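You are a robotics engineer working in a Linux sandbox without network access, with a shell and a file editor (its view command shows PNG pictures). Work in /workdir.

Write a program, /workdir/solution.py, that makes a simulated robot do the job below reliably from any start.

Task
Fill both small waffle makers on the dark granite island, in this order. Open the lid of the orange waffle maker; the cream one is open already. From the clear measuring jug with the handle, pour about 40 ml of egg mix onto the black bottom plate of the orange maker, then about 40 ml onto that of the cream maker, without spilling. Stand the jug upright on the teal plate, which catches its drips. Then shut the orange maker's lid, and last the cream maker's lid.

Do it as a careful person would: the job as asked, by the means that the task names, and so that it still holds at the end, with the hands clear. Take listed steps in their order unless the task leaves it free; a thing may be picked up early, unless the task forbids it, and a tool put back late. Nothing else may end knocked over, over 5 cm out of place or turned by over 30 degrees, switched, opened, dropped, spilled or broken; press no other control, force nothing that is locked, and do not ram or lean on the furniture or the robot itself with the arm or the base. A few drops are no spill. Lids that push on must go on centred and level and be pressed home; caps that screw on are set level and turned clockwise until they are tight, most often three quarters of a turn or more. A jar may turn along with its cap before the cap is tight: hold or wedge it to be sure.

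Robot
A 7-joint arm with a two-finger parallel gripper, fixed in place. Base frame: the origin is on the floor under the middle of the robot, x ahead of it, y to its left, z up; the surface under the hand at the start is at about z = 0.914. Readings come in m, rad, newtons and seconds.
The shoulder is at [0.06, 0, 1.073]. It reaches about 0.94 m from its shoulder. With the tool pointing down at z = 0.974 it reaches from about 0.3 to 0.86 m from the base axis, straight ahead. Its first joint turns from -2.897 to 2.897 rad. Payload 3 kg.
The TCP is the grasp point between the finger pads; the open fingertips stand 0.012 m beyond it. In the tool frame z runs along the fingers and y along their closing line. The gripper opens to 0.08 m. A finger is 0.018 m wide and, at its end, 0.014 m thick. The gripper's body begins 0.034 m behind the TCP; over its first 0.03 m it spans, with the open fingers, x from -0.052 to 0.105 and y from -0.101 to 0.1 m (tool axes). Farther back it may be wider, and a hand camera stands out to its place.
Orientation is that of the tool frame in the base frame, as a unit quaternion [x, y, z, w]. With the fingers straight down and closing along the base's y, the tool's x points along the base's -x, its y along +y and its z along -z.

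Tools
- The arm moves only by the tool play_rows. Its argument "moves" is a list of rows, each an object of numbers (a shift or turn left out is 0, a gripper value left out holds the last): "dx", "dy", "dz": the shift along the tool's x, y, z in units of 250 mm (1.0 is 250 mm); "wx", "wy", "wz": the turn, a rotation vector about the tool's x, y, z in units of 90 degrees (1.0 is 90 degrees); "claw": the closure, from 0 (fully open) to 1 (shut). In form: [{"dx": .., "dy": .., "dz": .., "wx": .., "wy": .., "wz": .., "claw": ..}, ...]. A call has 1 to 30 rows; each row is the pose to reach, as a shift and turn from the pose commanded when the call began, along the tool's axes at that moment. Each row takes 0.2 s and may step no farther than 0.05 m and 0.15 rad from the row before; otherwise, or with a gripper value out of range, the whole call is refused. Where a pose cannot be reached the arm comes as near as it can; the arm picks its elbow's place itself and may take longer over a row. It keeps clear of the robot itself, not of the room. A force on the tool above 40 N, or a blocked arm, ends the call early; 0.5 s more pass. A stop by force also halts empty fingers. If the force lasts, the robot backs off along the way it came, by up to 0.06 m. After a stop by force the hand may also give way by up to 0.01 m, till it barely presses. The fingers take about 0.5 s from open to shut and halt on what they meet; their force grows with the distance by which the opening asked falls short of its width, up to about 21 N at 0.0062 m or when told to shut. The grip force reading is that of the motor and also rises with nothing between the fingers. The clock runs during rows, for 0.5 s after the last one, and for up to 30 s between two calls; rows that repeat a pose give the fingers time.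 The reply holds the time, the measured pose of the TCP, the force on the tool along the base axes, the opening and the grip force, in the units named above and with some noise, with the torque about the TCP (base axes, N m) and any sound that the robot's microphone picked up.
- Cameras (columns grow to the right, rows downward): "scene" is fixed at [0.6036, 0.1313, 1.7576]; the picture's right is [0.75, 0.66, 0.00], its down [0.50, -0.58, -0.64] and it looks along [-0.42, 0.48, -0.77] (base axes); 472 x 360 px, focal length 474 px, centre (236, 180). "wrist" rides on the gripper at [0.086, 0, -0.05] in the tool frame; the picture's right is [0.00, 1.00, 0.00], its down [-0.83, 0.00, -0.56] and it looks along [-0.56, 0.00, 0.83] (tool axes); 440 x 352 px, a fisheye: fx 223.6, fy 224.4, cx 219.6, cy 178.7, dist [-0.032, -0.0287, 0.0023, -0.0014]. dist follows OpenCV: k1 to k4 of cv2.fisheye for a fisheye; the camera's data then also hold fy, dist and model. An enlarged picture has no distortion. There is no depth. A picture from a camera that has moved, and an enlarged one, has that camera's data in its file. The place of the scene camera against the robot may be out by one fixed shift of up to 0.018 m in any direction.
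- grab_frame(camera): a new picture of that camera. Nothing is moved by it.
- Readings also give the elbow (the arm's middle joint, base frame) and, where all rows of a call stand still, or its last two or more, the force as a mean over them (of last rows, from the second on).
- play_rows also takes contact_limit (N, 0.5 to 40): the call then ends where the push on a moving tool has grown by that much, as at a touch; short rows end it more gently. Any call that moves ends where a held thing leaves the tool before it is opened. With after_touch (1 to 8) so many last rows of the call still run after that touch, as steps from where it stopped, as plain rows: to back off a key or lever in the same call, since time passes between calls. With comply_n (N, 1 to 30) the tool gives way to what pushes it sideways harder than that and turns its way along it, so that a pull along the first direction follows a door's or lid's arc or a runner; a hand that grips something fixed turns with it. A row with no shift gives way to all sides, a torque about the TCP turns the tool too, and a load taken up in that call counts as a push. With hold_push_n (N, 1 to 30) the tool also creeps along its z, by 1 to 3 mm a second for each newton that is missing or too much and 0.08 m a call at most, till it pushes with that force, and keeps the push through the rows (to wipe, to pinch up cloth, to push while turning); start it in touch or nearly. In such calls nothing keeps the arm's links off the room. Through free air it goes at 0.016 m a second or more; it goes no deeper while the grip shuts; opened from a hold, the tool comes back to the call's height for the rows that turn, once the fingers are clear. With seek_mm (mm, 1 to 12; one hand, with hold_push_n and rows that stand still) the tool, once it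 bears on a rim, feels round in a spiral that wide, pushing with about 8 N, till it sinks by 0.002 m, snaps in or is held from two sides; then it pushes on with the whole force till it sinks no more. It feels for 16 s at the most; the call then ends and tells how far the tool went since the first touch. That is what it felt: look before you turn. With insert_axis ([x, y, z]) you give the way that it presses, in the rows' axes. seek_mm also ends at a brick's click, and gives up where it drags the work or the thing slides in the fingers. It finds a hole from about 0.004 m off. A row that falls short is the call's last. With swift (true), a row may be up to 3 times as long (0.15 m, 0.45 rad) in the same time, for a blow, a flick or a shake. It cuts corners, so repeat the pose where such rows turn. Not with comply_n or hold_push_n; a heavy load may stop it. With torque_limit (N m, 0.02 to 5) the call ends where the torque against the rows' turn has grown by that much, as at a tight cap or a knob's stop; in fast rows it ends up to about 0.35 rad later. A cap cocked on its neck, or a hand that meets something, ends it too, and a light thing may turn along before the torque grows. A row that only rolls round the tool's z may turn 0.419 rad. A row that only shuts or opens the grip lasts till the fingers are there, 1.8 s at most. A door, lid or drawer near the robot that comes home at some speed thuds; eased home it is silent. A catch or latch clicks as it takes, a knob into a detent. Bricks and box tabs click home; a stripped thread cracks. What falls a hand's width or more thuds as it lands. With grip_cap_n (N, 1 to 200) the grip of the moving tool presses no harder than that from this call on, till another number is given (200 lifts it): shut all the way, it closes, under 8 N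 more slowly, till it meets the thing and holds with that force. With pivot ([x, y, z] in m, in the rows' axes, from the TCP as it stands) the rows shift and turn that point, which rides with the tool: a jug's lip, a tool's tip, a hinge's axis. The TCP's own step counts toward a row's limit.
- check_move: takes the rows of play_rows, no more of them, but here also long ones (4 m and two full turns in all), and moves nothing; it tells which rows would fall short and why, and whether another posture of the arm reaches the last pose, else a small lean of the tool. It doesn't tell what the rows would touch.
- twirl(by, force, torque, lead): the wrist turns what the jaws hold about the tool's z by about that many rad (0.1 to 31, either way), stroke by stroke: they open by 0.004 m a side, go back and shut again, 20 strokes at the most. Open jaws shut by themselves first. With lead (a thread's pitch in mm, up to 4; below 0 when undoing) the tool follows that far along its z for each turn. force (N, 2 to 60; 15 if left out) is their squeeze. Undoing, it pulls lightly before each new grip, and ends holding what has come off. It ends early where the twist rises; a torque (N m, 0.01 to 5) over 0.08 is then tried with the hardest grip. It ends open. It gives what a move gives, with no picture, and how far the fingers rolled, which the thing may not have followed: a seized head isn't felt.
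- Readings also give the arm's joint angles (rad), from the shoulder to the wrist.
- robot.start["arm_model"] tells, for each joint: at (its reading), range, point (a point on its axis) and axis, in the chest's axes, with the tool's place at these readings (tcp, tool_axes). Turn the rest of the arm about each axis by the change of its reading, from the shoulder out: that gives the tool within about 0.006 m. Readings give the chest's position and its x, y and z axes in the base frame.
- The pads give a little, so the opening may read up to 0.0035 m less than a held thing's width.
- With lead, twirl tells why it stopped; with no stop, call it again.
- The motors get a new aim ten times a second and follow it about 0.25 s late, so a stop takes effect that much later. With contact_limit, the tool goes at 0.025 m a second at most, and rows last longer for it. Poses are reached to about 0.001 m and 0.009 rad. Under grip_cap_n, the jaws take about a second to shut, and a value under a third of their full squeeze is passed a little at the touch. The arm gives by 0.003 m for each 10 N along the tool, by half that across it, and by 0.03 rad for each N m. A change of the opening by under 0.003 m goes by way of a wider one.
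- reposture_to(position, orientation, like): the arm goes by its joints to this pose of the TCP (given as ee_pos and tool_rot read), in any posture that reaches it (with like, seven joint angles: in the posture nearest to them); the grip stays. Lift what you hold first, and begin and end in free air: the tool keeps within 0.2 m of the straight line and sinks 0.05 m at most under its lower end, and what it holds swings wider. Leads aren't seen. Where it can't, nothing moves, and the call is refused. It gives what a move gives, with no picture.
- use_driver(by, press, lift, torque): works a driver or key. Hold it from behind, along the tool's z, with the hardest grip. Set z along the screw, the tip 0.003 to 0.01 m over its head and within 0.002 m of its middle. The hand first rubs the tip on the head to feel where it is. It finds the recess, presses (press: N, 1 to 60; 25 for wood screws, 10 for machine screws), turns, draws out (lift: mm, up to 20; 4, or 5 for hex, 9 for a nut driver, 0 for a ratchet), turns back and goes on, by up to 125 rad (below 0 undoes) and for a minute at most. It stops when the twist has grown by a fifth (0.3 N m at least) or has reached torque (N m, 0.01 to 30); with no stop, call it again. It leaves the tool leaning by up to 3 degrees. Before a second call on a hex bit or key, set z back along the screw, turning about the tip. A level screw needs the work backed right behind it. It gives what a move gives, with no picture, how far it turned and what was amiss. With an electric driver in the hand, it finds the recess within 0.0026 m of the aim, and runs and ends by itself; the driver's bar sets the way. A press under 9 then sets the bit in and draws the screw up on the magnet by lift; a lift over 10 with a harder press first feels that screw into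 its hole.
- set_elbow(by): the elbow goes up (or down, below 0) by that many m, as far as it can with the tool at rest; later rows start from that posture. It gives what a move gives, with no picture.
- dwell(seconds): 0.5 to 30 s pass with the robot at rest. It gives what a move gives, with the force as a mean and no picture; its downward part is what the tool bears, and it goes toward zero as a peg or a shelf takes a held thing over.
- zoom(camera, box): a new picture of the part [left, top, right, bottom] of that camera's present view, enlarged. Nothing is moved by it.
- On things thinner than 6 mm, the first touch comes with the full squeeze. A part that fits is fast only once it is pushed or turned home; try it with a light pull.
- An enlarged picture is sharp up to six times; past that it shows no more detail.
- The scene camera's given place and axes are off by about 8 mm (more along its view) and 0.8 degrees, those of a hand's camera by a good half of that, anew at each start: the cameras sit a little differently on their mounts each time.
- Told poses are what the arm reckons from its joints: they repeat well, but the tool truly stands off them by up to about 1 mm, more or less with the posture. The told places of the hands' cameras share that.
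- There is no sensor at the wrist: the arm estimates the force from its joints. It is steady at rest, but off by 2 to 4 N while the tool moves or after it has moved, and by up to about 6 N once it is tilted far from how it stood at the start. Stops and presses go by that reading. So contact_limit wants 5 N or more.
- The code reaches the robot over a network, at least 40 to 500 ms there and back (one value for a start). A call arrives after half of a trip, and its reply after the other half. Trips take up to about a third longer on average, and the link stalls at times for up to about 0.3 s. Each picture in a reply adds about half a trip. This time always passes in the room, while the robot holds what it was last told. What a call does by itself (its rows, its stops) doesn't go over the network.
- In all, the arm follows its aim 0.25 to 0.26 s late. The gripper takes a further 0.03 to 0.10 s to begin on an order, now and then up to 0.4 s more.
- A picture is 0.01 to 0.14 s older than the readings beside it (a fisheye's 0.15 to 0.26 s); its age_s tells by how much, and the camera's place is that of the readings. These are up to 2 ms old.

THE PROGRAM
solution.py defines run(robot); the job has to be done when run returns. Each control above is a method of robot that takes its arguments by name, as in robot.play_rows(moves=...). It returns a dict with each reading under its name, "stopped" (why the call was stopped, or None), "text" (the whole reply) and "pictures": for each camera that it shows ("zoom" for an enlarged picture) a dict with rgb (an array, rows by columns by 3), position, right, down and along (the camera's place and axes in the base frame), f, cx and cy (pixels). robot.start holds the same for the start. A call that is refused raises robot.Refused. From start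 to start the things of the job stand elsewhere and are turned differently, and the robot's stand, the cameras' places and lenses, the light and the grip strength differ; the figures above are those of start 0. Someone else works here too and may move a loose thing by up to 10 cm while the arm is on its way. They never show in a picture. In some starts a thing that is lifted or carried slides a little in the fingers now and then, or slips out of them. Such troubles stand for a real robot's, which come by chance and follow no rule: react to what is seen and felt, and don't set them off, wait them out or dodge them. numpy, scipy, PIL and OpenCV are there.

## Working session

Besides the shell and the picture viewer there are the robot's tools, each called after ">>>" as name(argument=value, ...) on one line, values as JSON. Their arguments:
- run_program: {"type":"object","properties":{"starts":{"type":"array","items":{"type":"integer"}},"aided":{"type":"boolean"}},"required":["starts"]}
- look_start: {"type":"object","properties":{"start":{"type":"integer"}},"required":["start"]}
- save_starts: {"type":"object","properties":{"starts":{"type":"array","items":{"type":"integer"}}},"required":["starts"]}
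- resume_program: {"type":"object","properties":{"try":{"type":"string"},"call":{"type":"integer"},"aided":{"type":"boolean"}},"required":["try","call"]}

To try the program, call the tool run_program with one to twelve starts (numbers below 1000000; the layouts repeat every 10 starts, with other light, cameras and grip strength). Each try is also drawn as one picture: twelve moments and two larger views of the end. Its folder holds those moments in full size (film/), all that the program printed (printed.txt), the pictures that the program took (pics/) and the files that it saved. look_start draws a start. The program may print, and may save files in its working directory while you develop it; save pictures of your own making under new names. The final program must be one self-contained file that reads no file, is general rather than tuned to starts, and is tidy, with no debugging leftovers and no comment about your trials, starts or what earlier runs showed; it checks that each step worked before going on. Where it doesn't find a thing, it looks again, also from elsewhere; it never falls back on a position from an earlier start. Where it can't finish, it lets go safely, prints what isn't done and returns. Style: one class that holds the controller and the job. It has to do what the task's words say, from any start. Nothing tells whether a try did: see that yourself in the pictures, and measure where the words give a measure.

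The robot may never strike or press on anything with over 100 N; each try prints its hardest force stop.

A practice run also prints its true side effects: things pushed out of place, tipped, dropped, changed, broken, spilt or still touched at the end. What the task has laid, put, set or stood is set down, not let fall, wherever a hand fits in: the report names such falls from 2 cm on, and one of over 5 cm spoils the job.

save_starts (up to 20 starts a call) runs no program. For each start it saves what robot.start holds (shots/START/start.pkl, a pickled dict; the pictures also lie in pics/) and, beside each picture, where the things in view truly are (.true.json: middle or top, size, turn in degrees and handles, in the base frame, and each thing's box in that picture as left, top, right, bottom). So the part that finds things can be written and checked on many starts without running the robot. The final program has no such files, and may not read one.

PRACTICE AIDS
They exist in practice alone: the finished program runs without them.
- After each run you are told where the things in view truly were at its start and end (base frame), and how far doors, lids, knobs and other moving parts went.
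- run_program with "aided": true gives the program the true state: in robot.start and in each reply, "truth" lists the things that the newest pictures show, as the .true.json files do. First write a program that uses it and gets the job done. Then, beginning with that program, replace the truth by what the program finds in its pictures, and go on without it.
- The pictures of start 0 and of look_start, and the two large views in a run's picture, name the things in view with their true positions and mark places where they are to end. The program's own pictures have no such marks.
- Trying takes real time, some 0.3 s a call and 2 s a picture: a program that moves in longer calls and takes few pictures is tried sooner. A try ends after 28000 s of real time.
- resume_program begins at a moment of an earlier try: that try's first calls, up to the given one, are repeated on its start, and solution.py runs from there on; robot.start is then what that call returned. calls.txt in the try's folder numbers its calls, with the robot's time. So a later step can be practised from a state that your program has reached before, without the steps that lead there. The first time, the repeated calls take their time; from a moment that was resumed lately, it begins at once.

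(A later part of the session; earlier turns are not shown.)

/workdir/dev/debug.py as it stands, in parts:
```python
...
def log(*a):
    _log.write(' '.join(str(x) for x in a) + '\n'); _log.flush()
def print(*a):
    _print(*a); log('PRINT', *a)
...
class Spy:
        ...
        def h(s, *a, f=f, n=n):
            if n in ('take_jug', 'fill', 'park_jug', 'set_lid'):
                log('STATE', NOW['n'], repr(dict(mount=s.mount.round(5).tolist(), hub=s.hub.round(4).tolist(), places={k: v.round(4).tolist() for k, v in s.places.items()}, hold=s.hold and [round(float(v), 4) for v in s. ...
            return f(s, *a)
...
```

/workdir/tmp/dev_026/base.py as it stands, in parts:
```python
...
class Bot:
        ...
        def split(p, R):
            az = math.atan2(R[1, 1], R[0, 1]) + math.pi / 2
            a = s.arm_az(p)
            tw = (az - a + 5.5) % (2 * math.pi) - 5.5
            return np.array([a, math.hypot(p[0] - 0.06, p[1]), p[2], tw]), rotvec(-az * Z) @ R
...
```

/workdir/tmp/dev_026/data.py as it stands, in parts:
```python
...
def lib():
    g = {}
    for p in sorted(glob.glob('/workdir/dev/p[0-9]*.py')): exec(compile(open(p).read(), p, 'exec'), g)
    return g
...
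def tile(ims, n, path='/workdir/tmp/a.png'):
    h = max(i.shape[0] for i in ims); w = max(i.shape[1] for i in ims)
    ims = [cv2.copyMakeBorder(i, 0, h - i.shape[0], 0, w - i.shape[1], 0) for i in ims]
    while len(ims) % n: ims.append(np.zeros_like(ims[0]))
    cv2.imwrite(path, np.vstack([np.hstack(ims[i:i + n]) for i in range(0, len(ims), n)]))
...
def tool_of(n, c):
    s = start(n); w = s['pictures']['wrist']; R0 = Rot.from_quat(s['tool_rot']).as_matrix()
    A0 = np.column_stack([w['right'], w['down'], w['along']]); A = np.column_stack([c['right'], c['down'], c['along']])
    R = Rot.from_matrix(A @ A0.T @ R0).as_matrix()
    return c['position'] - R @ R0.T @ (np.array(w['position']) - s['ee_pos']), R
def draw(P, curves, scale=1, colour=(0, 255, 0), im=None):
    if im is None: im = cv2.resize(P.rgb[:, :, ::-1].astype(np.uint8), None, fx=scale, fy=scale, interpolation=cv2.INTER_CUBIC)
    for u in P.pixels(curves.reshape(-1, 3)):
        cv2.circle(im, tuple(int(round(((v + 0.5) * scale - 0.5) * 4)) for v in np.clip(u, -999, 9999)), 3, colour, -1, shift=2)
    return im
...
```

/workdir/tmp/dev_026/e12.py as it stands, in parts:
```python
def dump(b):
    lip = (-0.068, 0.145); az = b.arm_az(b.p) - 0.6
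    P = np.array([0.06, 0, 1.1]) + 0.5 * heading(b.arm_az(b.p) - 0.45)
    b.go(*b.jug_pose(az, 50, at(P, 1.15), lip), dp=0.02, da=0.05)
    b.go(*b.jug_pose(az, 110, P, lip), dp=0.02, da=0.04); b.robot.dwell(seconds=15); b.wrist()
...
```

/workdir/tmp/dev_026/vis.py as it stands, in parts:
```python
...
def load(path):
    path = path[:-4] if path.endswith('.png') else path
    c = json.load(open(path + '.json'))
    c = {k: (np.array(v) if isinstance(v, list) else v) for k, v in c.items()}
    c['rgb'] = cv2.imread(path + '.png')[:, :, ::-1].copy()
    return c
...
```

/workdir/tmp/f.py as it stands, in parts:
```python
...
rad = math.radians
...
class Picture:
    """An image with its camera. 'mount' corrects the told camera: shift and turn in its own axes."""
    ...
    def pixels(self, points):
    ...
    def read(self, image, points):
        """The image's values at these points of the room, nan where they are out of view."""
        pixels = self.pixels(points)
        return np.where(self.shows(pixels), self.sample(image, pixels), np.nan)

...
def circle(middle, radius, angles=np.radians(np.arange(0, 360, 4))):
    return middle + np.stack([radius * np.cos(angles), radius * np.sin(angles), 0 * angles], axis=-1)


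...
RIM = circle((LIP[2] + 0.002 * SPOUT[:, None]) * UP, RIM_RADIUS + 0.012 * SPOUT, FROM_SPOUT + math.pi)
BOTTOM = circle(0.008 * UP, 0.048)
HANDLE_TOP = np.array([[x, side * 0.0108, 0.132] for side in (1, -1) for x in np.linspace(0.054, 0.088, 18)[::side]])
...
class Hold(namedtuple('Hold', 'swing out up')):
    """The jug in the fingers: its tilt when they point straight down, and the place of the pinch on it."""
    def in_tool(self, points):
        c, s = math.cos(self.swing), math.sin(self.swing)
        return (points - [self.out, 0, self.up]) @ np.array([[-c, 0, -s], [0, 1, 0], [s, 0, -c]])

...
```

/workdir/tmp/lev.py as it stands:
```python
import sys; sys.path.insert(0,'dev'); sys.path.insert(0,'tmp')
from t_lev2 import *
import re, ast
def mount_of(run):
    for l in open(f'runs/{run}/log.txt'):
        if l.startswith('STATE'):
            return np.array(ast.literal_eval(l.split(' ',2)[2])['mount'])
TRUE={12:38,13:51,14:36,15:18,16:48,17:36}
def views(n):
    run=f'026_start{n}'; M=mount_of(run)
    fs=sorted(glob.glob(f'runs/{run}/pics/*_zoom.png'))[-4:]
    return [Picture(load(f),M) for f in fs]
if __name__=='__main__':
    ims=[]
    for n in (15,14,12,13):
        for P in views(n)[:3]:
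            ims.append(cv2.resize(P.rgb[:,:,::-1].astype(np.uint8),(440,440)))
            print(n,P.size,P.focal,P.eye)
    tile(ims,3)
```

```bash
cd /workdir; cat > tmp/lg.sh <<'E'
#!/bin/bash
# lg.sh run : compact log from the jug on
grep -v "STATE\|   y \|find_plate\|fit_lid\|calibrate\|locate \|> lift_jug\|> top_up" /workdir/runs/$1/log.txt | sed -n '/take_jug/,$p' | sed -e 's/Hold//g; s/ hold / /; s/ true / T/; s/0\.0\([0-9][0-9]\)\([0-9]\)/\1.\2/g; s/0\.1\([0-9][0-9]\)\([0-9]\)/1\1.\2/g; s/^   tip \[[0-9]* [0-9.]*s\] [0-9.]* -> /t/; s/read_volume/V/; s/PRINT The jug has slid in the fingers./SLID/' | cut -c1-150 | awk '/^t/{printf "%s ",$0; t=1; next} {if(t)print ""; t=0; print}'
E
chmod +x tmp/lg.sh; for n in 10 18 19; do echo == $n; tmp/lg.sh 027_start$n; done
```

```text
== 10
[50 86s] > take_jug (.)
[55 93s] fit_jug Jug(103.1,0.4369,161.6) 
[61 104s] fit_jug Jug(101.5,0.4358,161.6) 
   STOP play_rows stopped in row 5: the force on the tool changed by as much as was asked; the commanded pose now lies on the row's line, as far along
[63] lift_jug TROUBLE a move was stopped: stopped in row 5: the force on the tool changed by as much as was asked; the commanded pose now lies on the 
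PRINT Trying the jug again: a move was stopped: stopped in row 5: the force on the tool changed by as much as was asked; the commanded pose now lies o
[74 129s] fit_jug Jug(103.2,0.4369,161.5) 
[80 140s] fit_jug Jug(101.6,0.4342,160.7) 
   grip [84] {'grip_cap_n': 200} gap 21.8 force 27.4
[88 159s] (14.6,77.2,131.4) T(16.8,83.4,123.9)
PRINT Putting the jug back: it sits badly in the fingers.
[88 159s] > stand_jug (. [137.5 0.4438 0.914 ] 5.947)
[91 165s] (14.6,76.1,132.4) T(17.1,83.4,123.8)
SLID
[105 191s] fit_jug Jug(133.6,0.4442,159.4) 
[111 200s] fit_jug Jug(131.4,0.4435,160.1) 
   grip [115] {'grip_cap_n': 200} gap 21.8 force 27.0
[119 220s] (8.3,85.7,126.6) T(11.2,94.1,118.4)
[119 220s] > let_jug_swing (.)
   grip [125] {'grip_cap_n': 20} gap 21.8 force 16.1
[128 240s] (70.4,98.0,128.4) T(73.8,94.5,120.1)
[131 244s] (79.0,95.3,122.5) T(79.5,94.5,120.8)
   grip [133] {'grip_cap_n': 200} gap 21.8 force 27.2
[135 251s] (78.7,97.6,125.5) T(79.9,94.5,121.0)
[138 256s] (82.4,88.7,114.2) T(79.6,94.1,121.8)
SLID
[145 267s] (81.1,91.0,118.0) T(80.3,94.7,120.4)
[147 272s] approach Maker(0.4753,0.5099,-126.8,lid 102) 
t56.88 t58.96 t60.01 t61.07 t62.24 t63.30 t64.31 t65.34 t66.42 
[179 318s] V -11.725 
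[181 320s] (79.1,96.4,125.0) T(79.8,94.6,121.3)
SLID
t63.88 t65.96 
[190 341s] V None 
[193 346s] V None 
[196 351s] V -11.721 
[198 353s] (79.1,96.4,124.3) T(80.4,95.4,120.3)
t65.58 t67.33 
[207 374s] V None 
[210 379s] V None 
[213 384s] V None 
[216 389s] V -12.151 
[218 391s] (78.5,97.2,126.0) T(80.3,94.8,120.1)
t66.79 t68.97 
[227 412s] V None 
[230 417s] V None 
[233 422s] V None 
[236 428s] V -11.835 
[238 430s] (78.9,96.9,125.0) T(80.2,94.9,121.3)
t68.43 t70.45 
[247 452s] V 29.121 
[249 454s] (78.8,97.3,125.4) T(80.2,95.4,120.4)
t68.75 t71.48 
[258 476s] V 41.674 
PRINT The orange maker holds about 42 ml.
[259 479s] > fill (. cream)
[261 481s] (81.9,88.8,115.2) T(79.8,94.5,121.3)
SLID
[268 490s] (82.5,86.4,113.7) T(80.1,94.2,121.4)
[270 495s] approach Maker(0.3653,0.5813,-121.5,lid 102) 
t66.55 t68.49 t69.51 t70.71 t71.92 
[290 526s] V -8.915 
[292 529s] (78.4,97.8,126.9) T(80.1,95.2,120.9)
SLID
t69.40 t71.15 
[301 551s] V -9.542 
[303 553s] (75.1,100.2,129.9) T(77.3,95.9,122.2)
SLID
t68.10 t70.86 
[312 575s] V -9.009 
[314 577s] (75.5,98.6,128.5) T(77.3,96.1,122.3)
t70.02 t72.56 
[323 599s] V 21.050 
[325 601s] (75.1,99.5,129.5) T(76.8,95.4,122.9)
t71.40 t73.79 
[334 623s] V 34.394 
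[336 625s] (75.3,99.2,129.3) T(77.0,96.0,123.3)
t71.69 t74.48 
[345 647s] V 41.245 
PRINT The cream maker holds about 41 ml.
[346 650s] > park_jug (.)
[357 668s] > stand_jug (. [0.2203 0.7927 0.92  ] 1.371)
[360 671s] (75.2,99.1,128.9) T(77.1,96.2,122.4)
[373 697s] fit_jug Jug(0.2178,0.7818,-103.4) 
[377 703s] > set_lid (. orange 0.000)
[381 710s] > swing_lid (. orange Maker(0.4748,0.5119,-126.8,lid 102) 0.000)
   grip [391] {'grip_cap_n': 5} gap 49.5 force 5.0
[400 744s] > set_lid (. cream 0.000)
[404 750s] > swing_lid (. cream Maker(0.3652,0.5835,-120.2,lid 102) 0.000)
   grip [414] {'grip_cap_n': 5} gap 49.9 force 6.0
PRINT Both makers are filled and shut, and the jug stands on the teal plate.
END 423 calls 784.3 s; cpu 18
== 18
[48 63s] > take_jug (.)
[53 68s] fit_jug Jug(41.4,0.3799,-4.9) 
[60 81s] fit_jug Jug(42.4,0.3808,-4.1) 
   grip [64] {'grip_cap_n': 200} gap 0.022 force 26.0
[68 98s] (5.9,90.0,118.7) T(5.0,92.9,118.9)
[68 98s] > let_jug_swing (.)
   grip [75] {'grip_cap_n': 20} gap 0.022 force 26.0
[78 119s] (22.5,90.5,123.3) T(66.2,104.1,56.2)
   grip [80] {'grip_cap_n': 16.0} gap 21.7 force 15.8
[82 123s] (57.9,98.0,134.0) T(68.1,94.0,121.6)
[85 127s] (80.8,94.7,120.6) T(82.6,95.0,120.2)
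   grip [87] {'grip_cap_n': 200} gap 0.022 force 26.0
[89 131s] (83.2,94.2,120.3) T(82.7,94.5,121.7)
[92 135s] (83.6,92.7,119.5) T(83.2,95.0,120.5)
[99 143s] (82.8,93.2,121.0) T(82.9,94.5,120.6)
[101 146s] approach Maker(0.4235,0.4624,-127.0,lid 102) 
t60.87 t62.99 t64.14 t65.01 t66.05 t67.26 t68.04 t69.19 t69.86 t70.26 t70.62 
[139 184s] V 15.055 
[141 185s] (82.4,94.1,122.0) T(82.5,94.0,121.2)
t69.98 t72.38 
[150 203s] V 35.186 
[152 204s] (82.5,93.8,121.9) T(83.3,95.0,120.7)
t70.62 t72.76 
[161 222s] V 40.910 
PRINT The orange maker holds about 41 ml.
[162 224s] > fill (. cream)
[164 225s] (82.8,93.3,121.5) T(83.1,94.7,120.6)
[171 231s] (82.7,93.1,121.5) T(83.1,94.0,120.9)
[173 234s] approach Maker(0.3142,0.5342,-120.2,lid 102) 
t69.63 t72.00 t73.02 t74.07 t75.28 
[193 257s] V -9.029 
[195 258s] (78.8,95.7,123.8) T(79.3,96.6,122.8)
SLID
t72.58 t75.01 
[204 278s] V 25.827 
[206 279s] (78.5,96.1,124.3) T(78.9,96.2,123.7)
t73.52 t76.06 
[215 298s] V 25.663 
[217 299s] (75.0,100.0,129.7) T(74.9,102.3,130.5)
SLID
t72.57 t75.36 
[226 318s] V 26.115 
[228 320s] (67.6,101.1,132.8) T(67.6,103.0,132.4)
SLID
t72.58 t74.00 
[238 340s] V 27.258 
[240 341s] (67.0,101.0,132.9) T(67.7,103.5,131.3)
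t72.80 t74.61 
[249 360s] V 27.541 
[251 361s] (66.5,100.7,133.0) T(66.8,102.4,131.5)
t73.20 t75.45 
[260 379s] V 27.484 
[262 380s] (66.0,100.5,132.7) T(65.8,101.7,133.2)
t73.89 t76.28 
[271 399s] V 27.539 
[273 400s] (65.4,100.9,133.4) T(65.7,102.8,132.9)
SLID
[273] top_up TROUBLE the jug sits badly in the fingers
PRINT Going on afresh with the cream maker: the jug sits badly in the fingers
[273 400s] > park_jug (.)
[283 414s] > stand_jug (. [170.3 0.7432 0.92  ] 1.423)
[286 416s] (66.7,101.2,131.6) T(66.4,103.0,132.3)
[299 437s] fit_jug Jug(169.1,0.7413,-100.0) 
[303 440s] > take_jug (.)
[308 443s] fit_jug Jug(169.2,0.7415,-100.1) 
[314 455s] fit_jug Jug(170.3,0.7380,-99.3) 
   grip [318] {'grip_cap_n': 200} gap 0.022 force 26.4
[322 473s] (-5.7,77.3,127.9) T(0.8,94.5,117.9)
PRINT Putting the jug back: it sits badly in the fingers.
[322 473s] > stand_jug (. [169.2 0.7415 0.92  ] 1.409)
[325 477s] (-8.9,66.7,133.8) T(2.3,94.7,117.2)
SLID
   SHORT ['out of reach, approached as far as the arm can: row 12 (row 12: the arm is stretched; short by 0.01 m and 0.052 rad)'] [1.166, 0.674, -0.18
[338 498s] fit_jug Jug(172.7,0.7654,-99.1) 
   SHORT ['out of reach, approached as far as the arm can: row 12 (row 12: the arm is stretched; short by 0.016 m and 0.017 rad)'] [1.433, 0.808, -0.0
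[341] lift_jug TROUBLE the arm fell short of a pose
PRINT Trying the jug again: the arm fell short of a pose
   SHORT ['out of reach, approached as far as the arm can: row 1 (row 1: the arm is stretched; short by 0.014 m and 0.0 rad)'] [1.431, 0.82, -0.056, 0
[344] take_jug TROUBLE the arm fell short of a pose
PRINT Going on afresh with the cream maker: the arm fell short of a pose
   SHORT ['out of reach, approached as far as the arm can: row 1 (row 1: the arm is stretched; short by 0.014 m and 0.0 rad)'] [1.429, 0.829, -0.056, 
[347] fill TROUBLE the arm fell short of a pose
PRINT Stopped: the arm fell short of a pose. Not done: fill the cream maker; stand the jug on the teal plate; shut the orange lid; shut the cream lid.
[347 512s] > leave_safely (.)
   SHORT ['out of reach, approached as far as the arm can: row 1 (row 1: the arm is stretched; short by 0.013 m and 0.0 rad)'] [1.426, 0.864, -0.052, 
[350] leave_safely TROUBLE the arm fell short of a pose
PRINT The hand could not be drawn clear: the arm fell short of a pose
END 350 calls 514.3 s; cpu 17
== 19
[49 72s] > take_jug (.)
[54 78s] fit_jug Jug(81.1,0.3608,-1.1) 
[61 92s] fit_jug Jug(83.6,0.3615,0.2) 
   grip [65] {'grip_cap_n': 200} gap 0.022 force 23.6
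[69 110s] (12.4,88.7,121.6) T(14.7,93.1,117.5)
[69 110s] > let_jug_swing (.)
   grip [76] {'grip_cap_n': 20} gap 0.022 force 24.3
[79 133s] (43.6,95.4,128.4) T(48.7,94.1,119.6)
   grip [81] {'grip_cap_n': 16.0} gap 0.022 force 13.9
[83 138s] (73.3,94.5,119.6) T(73.7,95.2,120.0)
[86 141s] (79.6,94.6,118.4) T(79.9,96.2,119.1)
   grip [88] {'grip_cap_n': 200} gap 0.022 force 23.9
[90 146s] (80.7,94.6,118.3) T(81.0,96.3,119.5)
[93 150s] (81.0,93.4,117.5) T(80.9,96.0,119.1)
[100 160s] (80.7,93.2,117.7) T(80.4,95.8,119.8)
[102 164s] approach Maker(0.4752,0.4132,-128.0,lid 102) 
t61.06 t63.04 t64.17 t65.37 t66.13 t67.10 t68.22 t69.25 t70.37 t70.74 
[137 206s] V 16.023 
[139 208s] (80.0,94.3,119.2) T(80.9,95.9,119.3)
t69.70 t72.60 
[148 228s] V 39.274 
PRINT The orange maker holds about 39 ml.
[149 230s] > fill (. cream)
[151 231s] (77.1,94.4,123.0) T(76.9,96.2,125.2)
SLID
[158 239s] (76.9,93.8,123.5) T(77.2,96.7,124.8)
[160 242s] approach Maker(0.3651,0.4831,-120.2,lid 102) 
t67.59 t69.56 t70.64 t71.70 t72.53 t73.62 
[183 272s] V None 
[186 276s] V None 
[189 281s] V None 
[192 285s] V None 
[195 290s] V None 
[195] top_up TROUBLE the level on the plate cannot be read
PRINT Going on afresh with the cream maker: the level on the plate cannot be read
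[198 293s] (77.0,93.7,122.9) T(76.9,96.8,125.0)
[205 300s] (76.6,94.5,124.0) T(77.4,96.6,124.7)
[207 303s] approach Maker(0.3658,0.4837,-120.0,lid 102) 
[210 307s] V None 
[213 311s] V None 
[216 315s] V -10.408 
[218 317s] (77.0,93.8,123.0) T(77.1,96.1,124.7)
t72.93 t75.28 
[227 337s] V 26.959 
[229 339s] (76.9,94.2,123.6) T(77.2,96.8,124.5)
t73.84 t76.23 
[238 360s] V 37.449 
[240 361s] (76.7,94.4,124.0) T(77.1,96.5,125.1)
t73.94 t76.70 
[249 382s] V 38.294 
PRINT The cream maker holds about 38 ml.
[250 384s] > park_jug (.)
[261 399s] > stand_jug (. [0.2201 0.6938 0.92  ] 1.344)
[264 402s] (80.6,93.2,124.5) T(80.1,96.2,127.2)
SLID
[277 425s] fit_jug Jug(0.2217,0.6998,-105.1) 
[281 429s] > set_lid (. orange 0.000)
[285 435s] > swing_lid (. orange Maker(0.4742,0.4137,-128.5,lid 102) 0.000)
   grip [295] {'grip_cap_n': 5} gap 49.7 force 5.7
[304 465s] > set_lid (. cream 0.000)
[308 470s] > swing_lid (. cream Maker(0.3647,0.4844,-120.5,lid 102) 0.000)
   grip [318] {'grip_cap_n': 5} gap 49.7 force 7.0
PRINT Both makers are filled and shut, and the jug stands on the teal plate.
END 327 calls 500.3 s; cpu 15
```

```bash
cd /workdir; head -c 1500 runs/027_start11/calls.txt; echo; sed -n '148,152p' runs/027_start11/calls.txt | cut -c1-300; cat tmp/hold4.py | head -40; for n in 12 13 14 15; do echo == $n; tmp/lg.sh 027_start$n | grep -v "set_lid\|swing_lid\|'grip_cap_n': 5}\|fit_jug\|approach\|> "; done
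```

```text
1 0.9 s play_rows
2 2.0 s dwell
3 2.1 s grab_frame
4 3.2 s dwell
5 3.3 s grab_frame
6 4.5 s play_rows
7 5.4 s set_elbow
8 7.5 s play_rows
9 8.4 s set_elbow
10 9.5 s dwell
11 9.6 s grab_frame
12 13.8 s play_rows
13 14.6 s set_elbow
14 15.7 s dwell
15 15.8 s grab_frame
16 19.2 s play_rows
17 20.1 s set_elbow
18 21.2 s dwell
19 21.2 s grab_frame
20 23.8 s dwell
21 23.9 s grab_frame
22 29.7 s play_rows
23 31.8 s play_rows
24 32.6 s set_elbow
25 33.7 s dwell
26 33.8 s grab_frame
27 35.0 s play_rows
28 36.0 s dwell
29 38.0 s play_rows
30 38.9 s set_elbow
31 40.0 s dwell
32 40.0 s grab_frame
33 41.3 s play_rows
34 43.1 s play_rows
35 45.9 s play_rows
36 46.9 s dwell
37 51.7 s play_rows
38 52.7 s play_rows
39 53.8 s dwell
40 54.9 s play_rows
41 55.7 s play_rows
42 57.3 s play_rows
43 58.2 s set_elbow
44 59.2 s dwell
45 59.3 s grab_frame
46 61.0 s play_rows
47 61.9 s set_elbow
48 63.0 s dwell
49 63.0 s grab_frame
50 66.4 s play_rows
51 67.3 s set_elbow
52 68.3 s dwell
53 68.4 s grab_frame
54 68.6 s zoom
55 70.5 s play_rows
56 71.4 s set_elbow
57 73.4 s play_rows
58 74.3 s set_elbow
59 75.3 s dwell
60 75.4 s zoom
61 80.5 s play_rows
62 83.5 s play_rows
63 84.5 s play_rows
64 85.5 s dwell
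65 88.5 s play_rows
66 90.5 s play_rows
67 91.6 s dwell
68 91.6 s grab_frame
69 96.1 s play_rows
70 96.9 s set_elbow
71 98.5 s play_rows
72 99.4 s set_elbow
73 100.7 s play_rows
74 101.7 s dwell
75 105.5 s play_rows
76 106.6 s dwell
77 106.7 s grab_frame
78 109.2 s play_rows
79 110.3 s dwell
80 110.4 s
148 192.6 s play_rows
149 192.7 s zoom
150 193.9 s play_rows
151 198.5 s dwell
152 200.3 s play_rows
import sys; sys.path.insert(0,'tmp')
from lev import *
L['DEBUG']=D=[]
f3=lambda h:'%.1f %.4f %.4f'%(math.degrees(h.swing),h.out,h.up) if h else 'None'
for n in (5,1,2,3,4,7,9):
    fs=sorted(glob.glob(f'runs/020_start{n}/pics/*_wrist.png'))
    l=[x for x in open(f'runs/020_start{n}/log.txt') if x.startswith('hub')][0].split()
    H=Hold(rad(float(l[6])),float(l[8]),float(l[9]))
    c=load(fs[8]); P=Picture(c,MOUNTS[n]); p,R=tool_of(n,c); t=time.time()
    h=fit_hold(P,p,R,Hold(rad(18),0.091,0.118),rad(22))
    print(n,'true',f3(H),'|',f3(h),'%.2f'%D[-1],'%.1fs'%(time.time()-t))
for n in (10,12,13,14,15,16,17,18):
    run=f'026_start{n}'; M=mount_of(run); log=open(f'runs/{run}/log.txt').read()
    hs=re.findall(r'hold Hold\(([-\d.,]+)\) true Hold\(([-\d.,]+)\)',log); k=0
    for f in sorted(glob.glob(f'runs/{run}/pics/*_zoom.png'))[(4 if n==17 else 2):]:
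        c=load(f)
        if c['f']>480 or k>=len(hs): continue
        P=Picture(c,M); w=dict(c); p,R=tool_of(n,c)
        old,tr=[np.array(eval(x)) for x in hs[k]]; k+=1
        h=fit_hold(P,p,R,Hold(rad(old[0]),0.091,0.122),rad(12))
        print(n,f[-12:-9],int(c['f']),'true',*tr,'old',*old,'|',f3(h),'%.2f'%D[-1])
== 12
   grip [63] {'grip_cap_n': 200} gap 21.9 force 35.1
[67 105s] (4.3,86.9,121.8) T(3.7,93.8,119.0)
   grip [73] {'grip_cap_n': 20} gap 21.9 force 21.1
[76 122s] (69.1,95.9,121.8) T(69.7,95.6,119.7)
[79 126s] (75.3,96.1,121.4) T(75.8,95.6,119.9)
   grip [81] {'grip_cap_n': 200} gap 21.9 force 35.1
[83 130s] (77.1,95.5,120.2) T(77.0,95.8,120.0)
[86 135s] (77.2,95.1,119.9) T(77.1,95.6,119.2)
[93 145s] (77.4,94.5,119.1) T(76.9,95.6,120.4)
t60.88 t63.09 t64.27 t64.90 t66.03 t67.20 t68.24 t69.36 t70.36 t70.52 
[130 190s] V 16.656 
[132 192s] (76.5,95.7,121.0) T(77.1,95.5,119.1)
t69.52 t72.28 
[141 212s] V 36.307 
[143 213s] (76.7,95.6,120.7) T(77.2,96.3,119.6)
t70.52 t72.75 
[152 233s] V 43.844 
PRINT The orange maker holds about 44 ml.
[155 236s] (77.2,94.9,119.6) T(77.0,95.8,120.0)
[162 244s] (77.2,94.3,119.3) T(77.0,95.1,120.1)
t69.79 t71.86 t72.87 t73.71 t74.32 
[184 274s] V 14.474 
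[186 276s] (77.4,94.7,119.3) T(77.3,96.4,119.1)
t73.67 t75.88 
[195 296s] V 29.855 
[197 298s] (77.5,94.7,119.0) T(77.4,96.2,119.0)
t74.50 t76.17 
[206 319s] V 35.281 
[208 321s] (77.5,93.8,118.9) T(77.0,95.8,119.7)
t74.00 t76.53 
[217 341s] V 35.537 
[219 343s] (77.5,94.3,119.0) T(77.2,96.0,119.1)
t74.83 t76.57 
[228 364s] V 35.318 
[230 366s] (77.4,94.4,119.2) T(77.2,95.8,119.5)
t74.36 t77.15 
[239 386s] V 43.039 
PRINT The cream maker holds about 43 ml.
[254 406s] (76.5,95.8,121.3) T(77.4,96.4,119.8)
PRINT Both makers are filled and shut, and the jug stands on the teal plate.
END 317 calls 503.4 s; cpu 15
== 13
   grip [65] {'grip_cap_n': 200} gap 0.022 force 32.8
[69 120s] (3.0,83.8,123.8) T(5.0,92.0,118.0)
   grip [75] {'grip_cap_n': 20} gap 21.9 force 19.4
[78 138s] (65.9,90.7,124.0) T(66.9,91.2,122.5)
[81 143s] (77.3,91.1,124.3) T(77.5,90.5,123.6)
   grip [83] {'grip_cap_n': 200} gap 21.9 force 33.4
[85 148s] (77.9,90.1,123.1) T(77.6,90.7,123.8)
[88 154s] (77.9,90.2,122.8) T(78.4,90.9,122.5)
[95 164s] (78.7,88.3,121.0) T(78.2,90.9,122.6)
t61.04 t63.14 t63.82 t65.03 t66.06 t67.01 t67.83 t68.99 t69.91 t70.63 
[132 217s] V 16.574 
[134 219s] (77.1,91.4,125.7) T(78.1,91.6,123.2)
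t70.01 t72.05 
[143 240s] V 34.746 
[145 242s] (77.2,91.1,125.0) T(78.1,91.3,123.3)
t70.15 t72.58 
[154 264s] V 43.196 
PRINT The orange maker holds about 43 ml.
[157 268s] (78.1,89.0,121.8) T(78.1,91.3,122.6)
[164 276s] (79.1,87.0,119.3) T(77.8,91.3,123.5)
t69.77 t71.47 t72.60 t73.47 t74.31 
[186 311s] V 12.037 
[188 313s] (79.0,87.1,119.7) T(77.9,91.7,122.9)
t73.57 t76.07 
[197 335s] V 30.353 
[199 337s] (77.5,90.1,123.8) T(77.7,90.8,123.3)
t74.41 t76.59 
[208 360s] V 38.295 
PRINT The cream maker holds about 38 ml.
[222 381s] (78.2,88.9,121.9) T(77.9,91.7,122.6)
PRINT Both makers are filled and shut, and the jug stands on the teal plate.
END 285 calls 490.1 s; cpu 13
== 14
   grip [63] {'grip_cap_n': 200} gap 21.9 force 41.8
[67 100s] (-1.0,81.7,121.4) T(3.8,91.2,118.0)
   grip [73] {'grip_cap_n': 20} gap 21.9 force 21.7
[76 116s] (70.1,89.8,119.5) T(69.8,90.5,123.9)
[79 119s] (69.9,90.1,121.0) T(71.1,91.7,122.7)
[82 122s] (79.5,89.6,121.5) T(79.9,90.4,124.0)
   grip [84] {'grip_cap_n': 200} gap 21.9 force 41.5
[86 127s] (80.0,89.1,121.0) T(80.2,91.2,123.9)
[89 131s] (80.8,87.8,118.7) T(79.9,91.8,123.8)
[96 141s] (79.9,87.9,120.8) T(79.9,91.0,124.3)
t60.60 t63.35 t64.44 t65.40 t66.30 t67.40 t68.49 t69.30 t69.97 
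[130 180s] V 14.918 
[132 181s] (79.3,89.6,122.4) T(80.0,90.6,124.0)
t68.93 t71.88 
[141 200s] V 38.807 
PRINT The orange maker holds about 39 ml.
[144 203s] (80.0,87.8,120.9) T(79.8,90.7,124.0)
[151 210s] (79.5,88.2,121.6) T(80.2,90.8,123.9)
t69.01 t70.83 t71.88 t72.90 t73.33 
[173 238s] V 17.092 
[175 239s] (79.8,86.5,120.3) T(80.4,91.6,123.3)
t72.75 t74.97 
[184 258s] V 35.393 
[186 260s] (79.9,86.1,119.9) T(79.9,91.1,124.3)
t73.16 t75.33 
[195 279s] V 41.456 
PRINT The cream maker holds about 41 ml.
[210 297s] (79.7,86.5,120.9) T(80.8,91.7,124.1)
PRINT Both makers are filled and shut, and the jug stands on the teal plate.
END 273 calls 390.0 s; cpu 13
== 15
   grip [64] {'grip_cap_n': 200} gap 21.9 force 43.5
[68 101s] (0.6,80.5,121.9) T(5.0,89.9,119.7)
   grip [74] {'grip_cap_n': 20} gap 21.9 force 22.1
[77 118s] (69.8,84.2,118.1) T(70.9,87.6,120.8)
[80 121s] (75.2,84.3,118.7) T(76.1,87.8,121.3)
   grip [82] {'grip_cap_n': 200} gap 21.9 force 43.4
[84 125s] (76.0,83.4,116.9) T(76.0,87.3,121.5)
[87 130s] (76.4,83.9,116.8) T(76.2,88.0,121.2)
[94 138s] (76.3,82.7,116.4) T(76.0,88.2,121.3)
t61.09 t62.62 t63.68 t65.05 t65.73 t66.71 t67.65 t68.91 t69.99 t70.46 
[131 180s] V 13.756 
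[133 182s] (75.9,82.9,117.4) T(76.3,87.8,121.0)
t69.79 t71.91 
[142 201s] V 33.502 
[144 202s] (76.1,82.5,116.7) T(76.2,87.9,120.4)
t70.04 t72.35 
[153 221s] V 39.776 
PRINT The orange maker holds about 40 ml.
[156 224s] (75.7,83.3,117.6) T(75.9,87.9,120.6)
[162 230s] (75.5,83.6,118.5) T(76.1,87.6,121.1)
t69.35 t71.20 t72.25 t73.52 t73.99 
[184 258s] V 14.811 
[186 259s] (75.0,84.8,119.8) T(75.5,87.0,121.8)
t73.38 t75.73 
[195 279s] V 33.719 
[197 280s] (74.9,84.2,119.9) T(76.3,88.3,121.0)
t73.96 t76.17 
[206 300s] V 34.628 
[208 302s] (74.8,84.1,120.0) T(76.0,88.0,121.0)
t74.07 t76.67 
[217 322s] V 42.601 
PRINT The cream maker holds about 43 ml.
[231 338s] (75.4,84.4,118.9) T(75.9,88.4,121.5)
PRINT Both makers are filled and shut, and the jug stands on the teal plate.
END 302 calls 439.6 s; cpu 14
```

```bash
cd /workdir; cat > tmp/hset.py <<'E'
import sys; sys.path.insert(0,'dev')
from data import *
import re, ast, os
g=lib(); globals().update({k:v for k,v in g.items() if not k.startswith('__')})
def mount_of(run):
    for l in open(f'runs/{run}/log.txt'):
        if l.startswith('STATE'): return np.array(ast.literal_eval(l.split(' ',2)[2])['mount'])
def tool_pose(run,c):
    w=load(f'runs/{run}/pics/000_wrist.png') if os.path.exists(f'runs/{run}/pics/000_wrist.png') else None
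    n=int(run.split('start')[1]); return tool_of(n,c)
def hold_set(runs):
    out=[]
    for run in runs:
        M=mount_of(run)
        for k,est,tr in re.findall(r'\[(\d+) \d+s\] hold Hold\(([-\d.,]+)\) true Hold\(([-\d.,]+)\)',open(f'runs/{run}/log.txt').read()):
            f=glob.glob(f'runs/{run}/pics/{int(k):03d}_*.png')
            if not f: continue
            c=load(f[0]); p,R=tool_pose(run,c); e=eval(est); t=eval(tr)
            T=Hold(rad(t[0]),t[1],t[2]); lean=math.atan2(R[2,0],-R[2,2])
            cen=T.in_tool(np.array([0.0145,0,0.0725])); s2=2*lean-T.swing
            o=Hold(s2,0,0); B=np.array([o.in_tool(np.array([1.,0,0])),o.in_tool(np.array([0,0,1.]))]); v=np.array([0.0145,0.0725])-B@cen
            T2=Hold(s2,*v)
            if math.hypot(T2.out-0.092,T2.up-0.12)<math.hypot(T.out-0.092,T.up-0.12)-0.001: T=T2
            out.append(dict(run=run,k=int(k),c=c,M=M,p=p,R=R,est=Hold(rad(e[0]),e[1],e[2]),T=T,lean=lean))
    return out
f3=lambda h:'%5.1f %5.1f %5.1f'%(math.degrees(h[0]),h[1]*1e3,h[2]*1e3) if h is not None else 'None'
if __name__=='__main__':
    S=hold_set([f'027_start{n}' for n in range(10,20)]); pickle.dump([{**s,'est':tuple(s['est']),'T':tuple(s['T'])} for s in S],open('tmp/hset.pkl','wb')); print(len(S))
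    ims=[]
    for s in S:
        if (s['run'][-2:],s['k']) in (('16',69),('16',78),('16',89),('17',77),('18',322),('10',88)):
            P=Picture(s['c'],s['M']); sc=1.1*440/P.size[0]
            im=cv2.resize((P.rgb[:,:,::-1]*1.5).clip(0,255).astype(np.uint8),None,fx=sc,fy=sc,interpolation=cv2.INTER_CUBIC)
            for cv in (RIM[::5],BOTTOM[::5],HANDLE_TOP[::4]): draw(P,s['p']+s['T'].in_tool(cv)@s['R'].T,sc,(0,255,0),im)
            draw(P,s['p']+s['est'].in_tool(RIM[::5])@s['R'].T,sc,(0,0,255),im)
            ims.append(im); print(s['run'],s['k'],f3(s['T']),f3(s['est']))
    tile(ims,3)
E
python3 tmp/hset.py
```

```text
30Traceback (most recent call last):
  File "/workdir/tmp/hset.py", line 37, in <module>
    tile(ims,3)
    ~~~~^^^^^^^
  File "/workdir/dev/data.py", line 34, in tile
    h = max(i.shape[0] for i in ims); w = max(i.shape[1] for i in ims)
ValueError: max() iterable argument is empty
```

View /workdir/tmp/a.png

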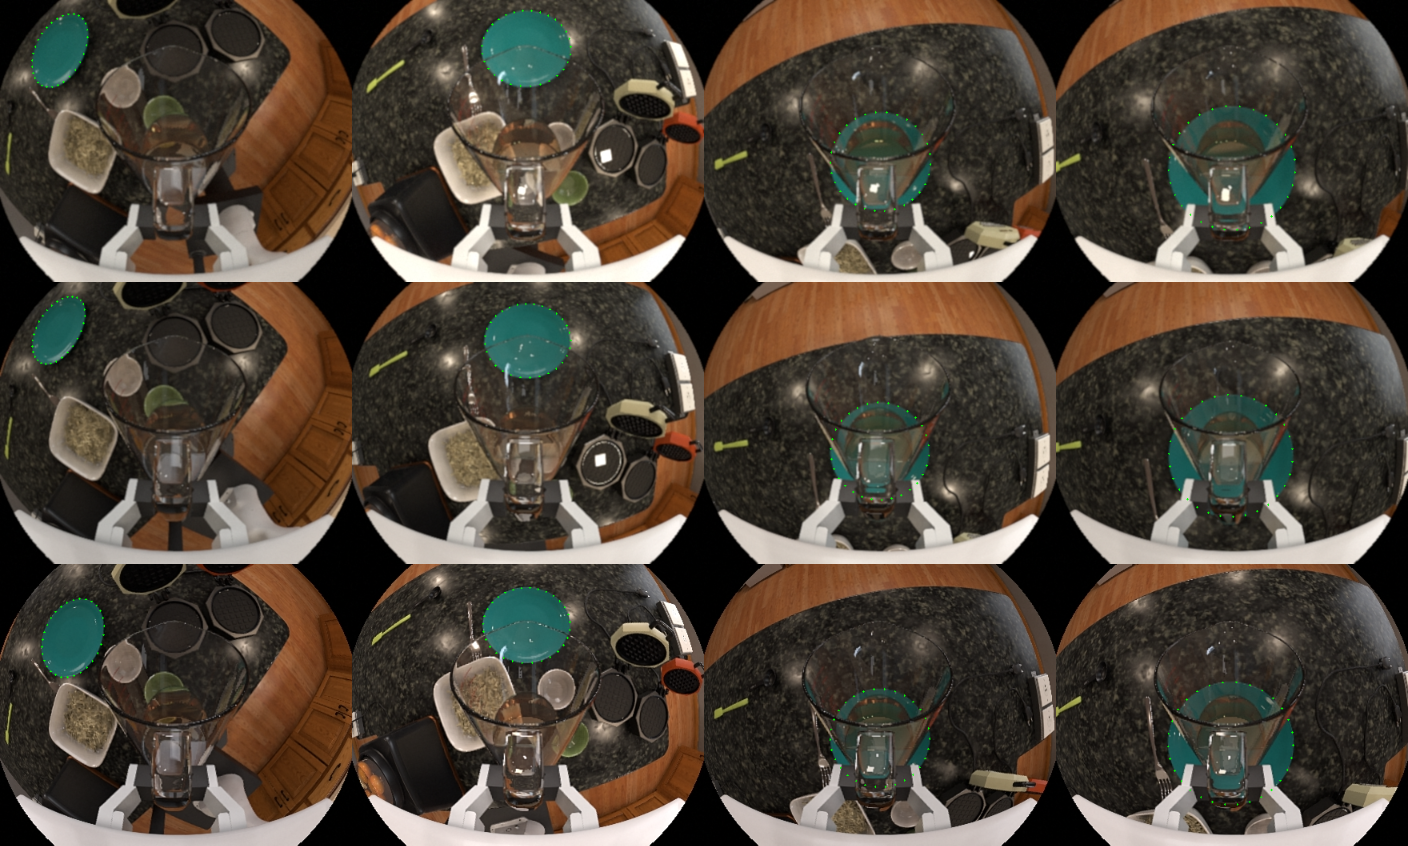

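```bash
cd /workdir; ls runs/027_start16/pics | grep png | tr '\n' ' '; echo; grep "grab_frame\|zoom" runs/027_start16/calls.txt | tr '\n' ';'
```

```text
000_scene.png 000_wrist.png 004_scene.png 006_wrist.png 013_wrist.png 018_wrist.png 023_wrist.png 026_scene.png 032_wrist.png 040_wrist.png 056_wrist.png 061_wrist.png 066_wrist.png 067_zoom.png 074_zoom.png 085_wrist.png 096_wrist.png 100_wrist.png 104_wrist.png 108_wrist.png 113_wrist.png 117_wrist.png 122_wrist.png 126_wrist.png 135_wrist.png 154_wrist.png 
4 4.3 s grab_frame;6 5.7 s grab_frame;12 13.7 s grab_frame;16 19.6 s grab_frame;20 25.5 s grab_frame;22 28.8 s grab_frame;27 39.1 s grab_frame;33 46.0 s grab_frame;46 67.2 s grab_frame;50 71.6 s grab_frame;54 77.4 s grab_frame;55 77.7 s zoom;61 86.2 s zoom;69 103.1 s grab_frame;78 120.3 s grab_frame;82 124.7 s grab_frame;85 128.2 s grab_frame;89 132.6 s grab_frame;93 137.5 s grab_frame;97 141.9 s grab_frame;101 146.8 s grab_frame;105 151.6 s grab_frame;112 163.7 s grab_frame;128 196.5 s grab_frame;
```

```bash
cd /workdir; python3 - <<'E'
p='tmp/hset.py'; s=open(p).read()
s=s.replace("""            f=glob.glob(f'runs/{run}/pics/{int(k):03d}_*.png')
            if not f: continue
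            c=load(f[0]);""","""            if int(k) not in F: continue
            c=load(F[int(k)]);""")
s=s.replace("        M=mount_of(run)\n","        M=mount_of(run); F=files_of(run)\n")
s=s.replace("def hold_set","""def files_of(run):
    ks=[int(l.split()[0]) for l in open(f'runs/{run}/calls.txt') if l.split()[-1] in ('grab_frame','zoom')]
    fs=[f for f in sorted(glob.glob(f'runs/{run}/pics/*.png')) if '/000_' not in f]
    assert len(ks)==len(fs),(run,len(ks),len(fs))
    return dict(zip(ks,fs))
def hold_set""")
open(p,'w').write(s)
E
python3 tmp/hset.py
```

```text
142
027_start10 88  16.8  83.4 123.9  14.6  77.2 131.4
027_start16 69   7.0  91.5 118.7   2.2  80.5 128.0
027_start16 78  65.1  92.5 122.3  43.3  96.1 155.3
027_start16 89  81.8  91.8 124.2  45.0  95.0 143.1
027_start17 77  26.8  90.1 120.2  27.4  89.3 111.8
027_start18 322  -1.1  93.0 120.5  -5.7  77.3 127.9
```

View /workdir/tmp/a.png

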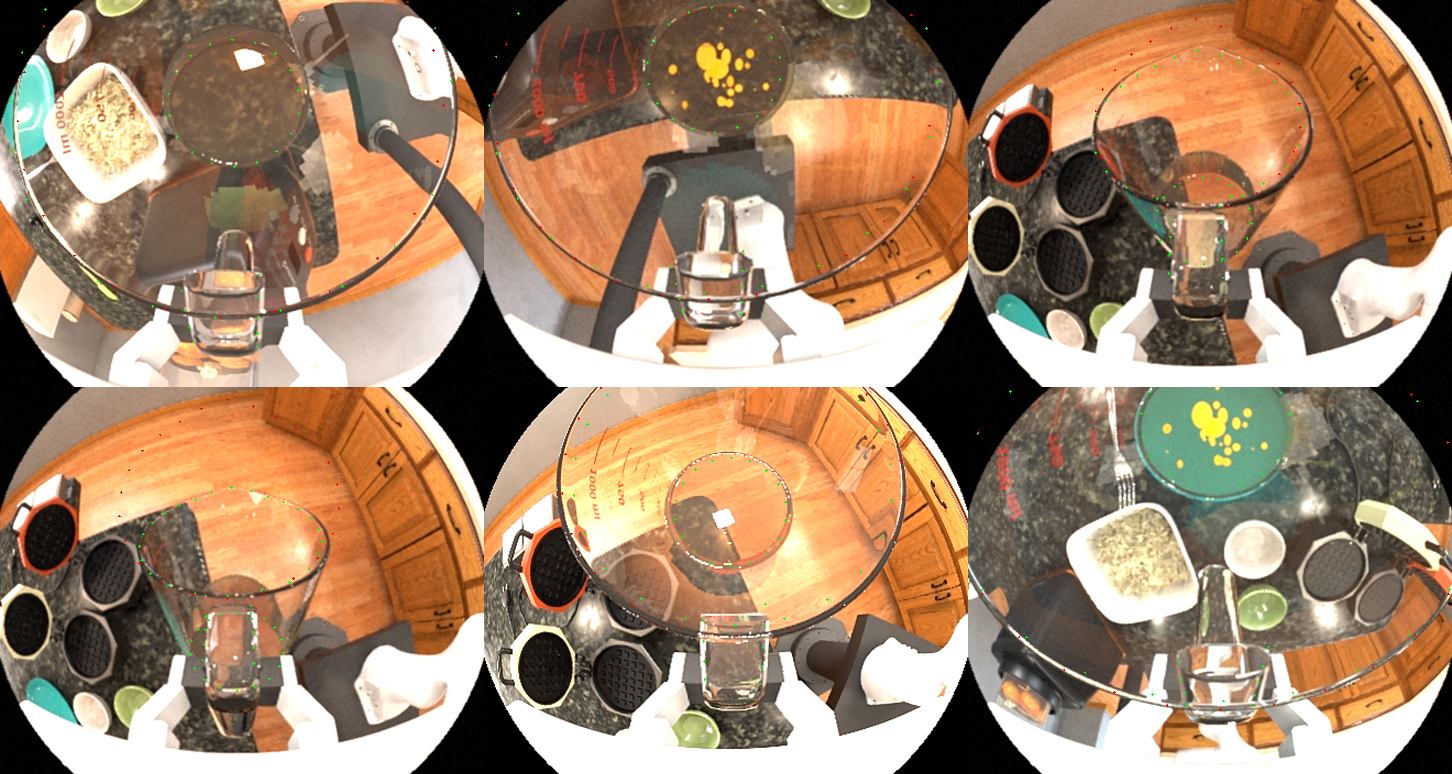

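```bash
cd /workdir; cat > tmp/h5.py <<'E'
import sys; sys.path.insert(0,'tmp')
from hset import *
S=pickle.load(open('tmp/hset.pkl','rb'))
ims=[]
for s in S:
    if (s['run'][-2:],s['k']) in (('16',89),('10',135),('15',84),('14',86)):
        P=Picture(s['c'],s['M']); T=Hold(*s['T']); sc=3 if P.dist is not None else 700/P.size[0]
        im=cv2.resize((P.rgb[:,:,::-1]*1.3).clip(0,255).astype(np.uint8),None,fx=sc,fy=sc,interpolation=cv2.INTER_CUBIC)
        for cv in (RIM[::3],HANDLE_TOP[::3]): draw(P,s['p']+T.in_tool(cv)@s['R'].T,sc,(0,255,0),im)
        if P.dist is not None: im=im[230:900,310:1010]
        ims.append(im); print(s['run'],s['k'],f3(T),f3(s['est']),s['M'].round(4),P.size,P.focal)
tile(ims,2)
E
python3 tmp/h5.py
```

```text
027_start10 135  79.9  94.5 121.0  78.7  97.6 125.5 [ 0.0072 -0.0031  0.012   0.0038 -0.0115  0.0097] [440 440] [257.8 257.8]
027_start14 86  80.2  91.2 123.9  80.0  89.1 121.0 [ 0.0041 -0.0036 -0.0027  0.0001  0.0037 -0.0034] [440 440] [314.4 314.4]
027_start15 84  76.0  87.3 121.5  76.0  83.4 116.9 [ 0.0026 -0.0054  0.0007  0.0017 -0.0018  0.0127] [440 440] [261.5 261.5]
027_start16 89  81.8  91.8 124.2  45.0  95.0 143.1 [ 0.0058 -0.0013 -0.0074 -0.011   0.0043  0.024 ] [440 352] [223.6 224.4]
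```

View /workdir/tmp/a.png

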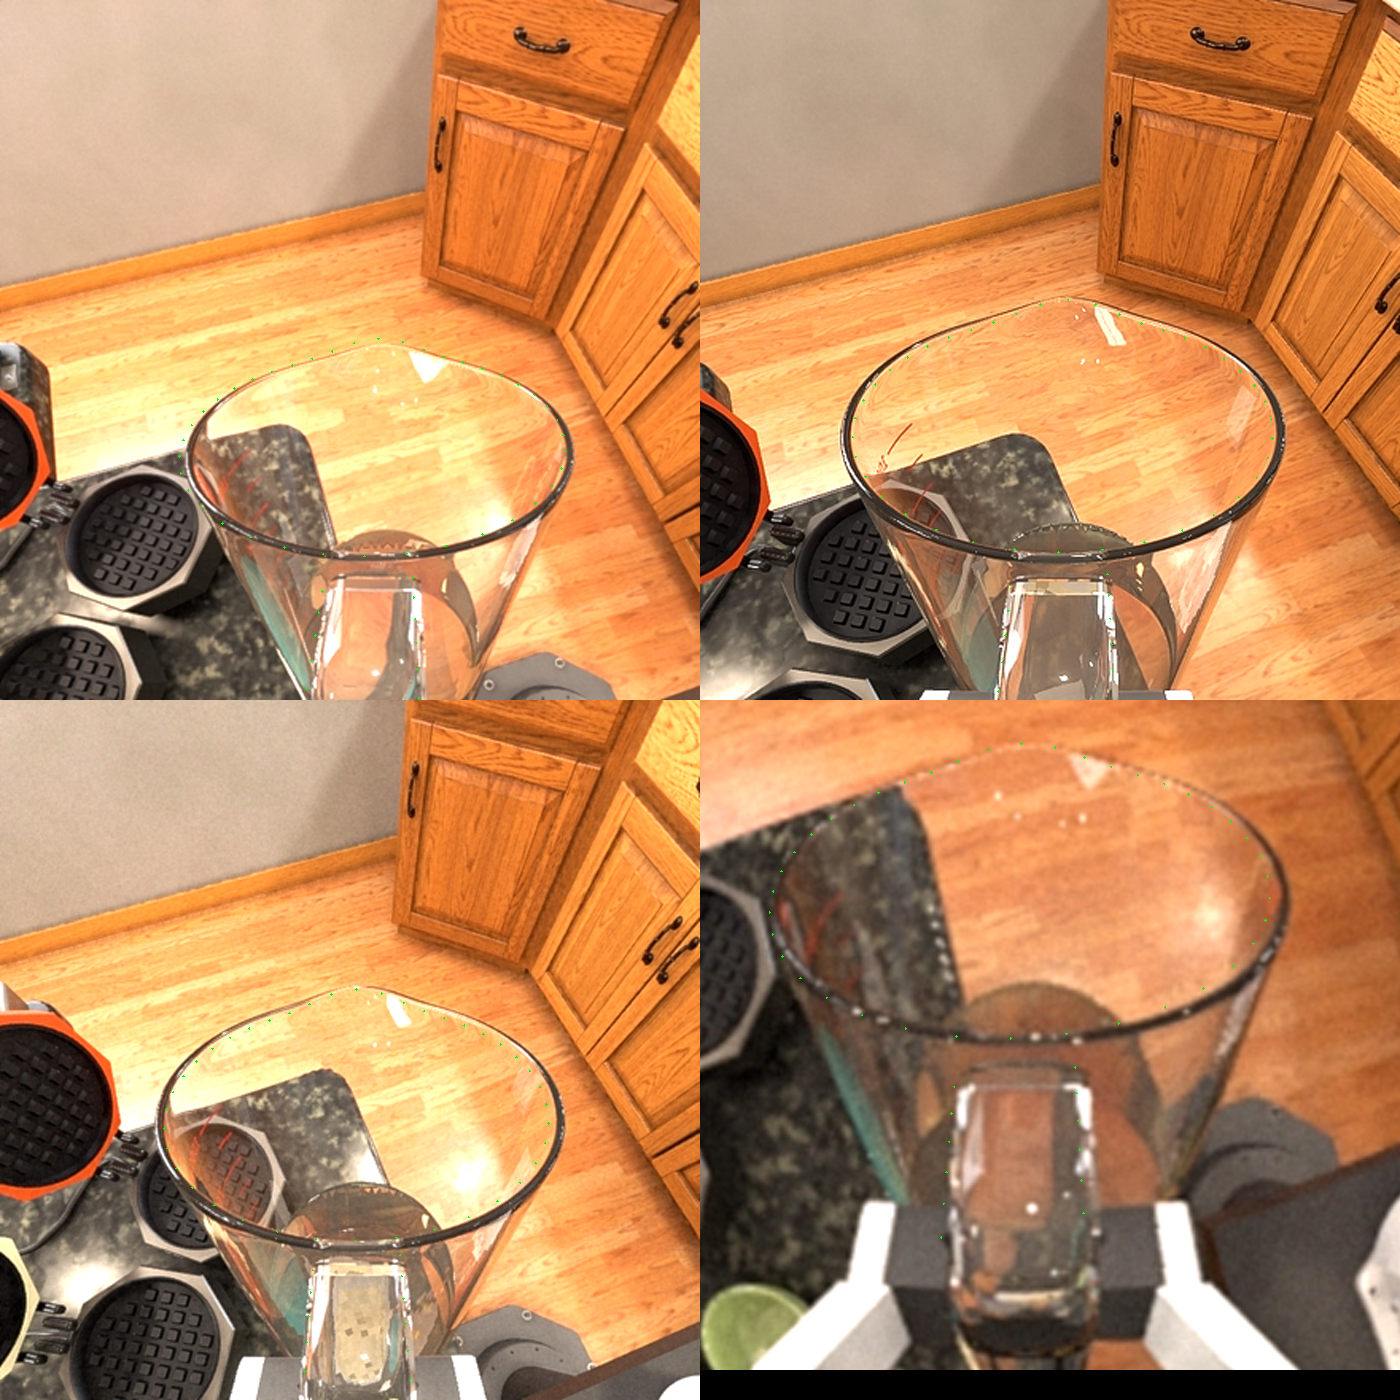

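```bash
cd /workdir; cat > tmp/f1.py <<'E'
import sys; sys.path.insert(0,'tmp')
from hset import *
ims=[]
for n in (10,16,15):
    run=f'027_start{n}'; F=files_of(run); M=mount_of(run)
    ks=[k for k in F if 'wrist' in F[k]][1:4]
    c=load(F[ks[1]]); P=Picture(c,M); p,R=tool_of(n,c)
    sc=4; im=cv2.resize(P.rgb[:,:,::-1].astype(np.uint8),None,fx=sc,fy=sc,interpolation=cv2.INTER_CUBIC)
    pts=np.array([[x,s*y,z] for s in (1,-1) for x,y,z in ((0.009,0.04,0.012),(0.009,0.054,0.012),(-0.009,0.04,0.012),(0.009,0.04,-0.01))])
    for u in P.pixels(p+pts@R.T): cv2.circle(im,tuple(int((v+0.5)*sc) for v in u),3,(0,0,255),-1)
    ims.append(im[220*sc:330*sc,45*sc:395*sc])
tile(ims,1)
E
python3 tmp/f1.py
```

```text
(no output)
```

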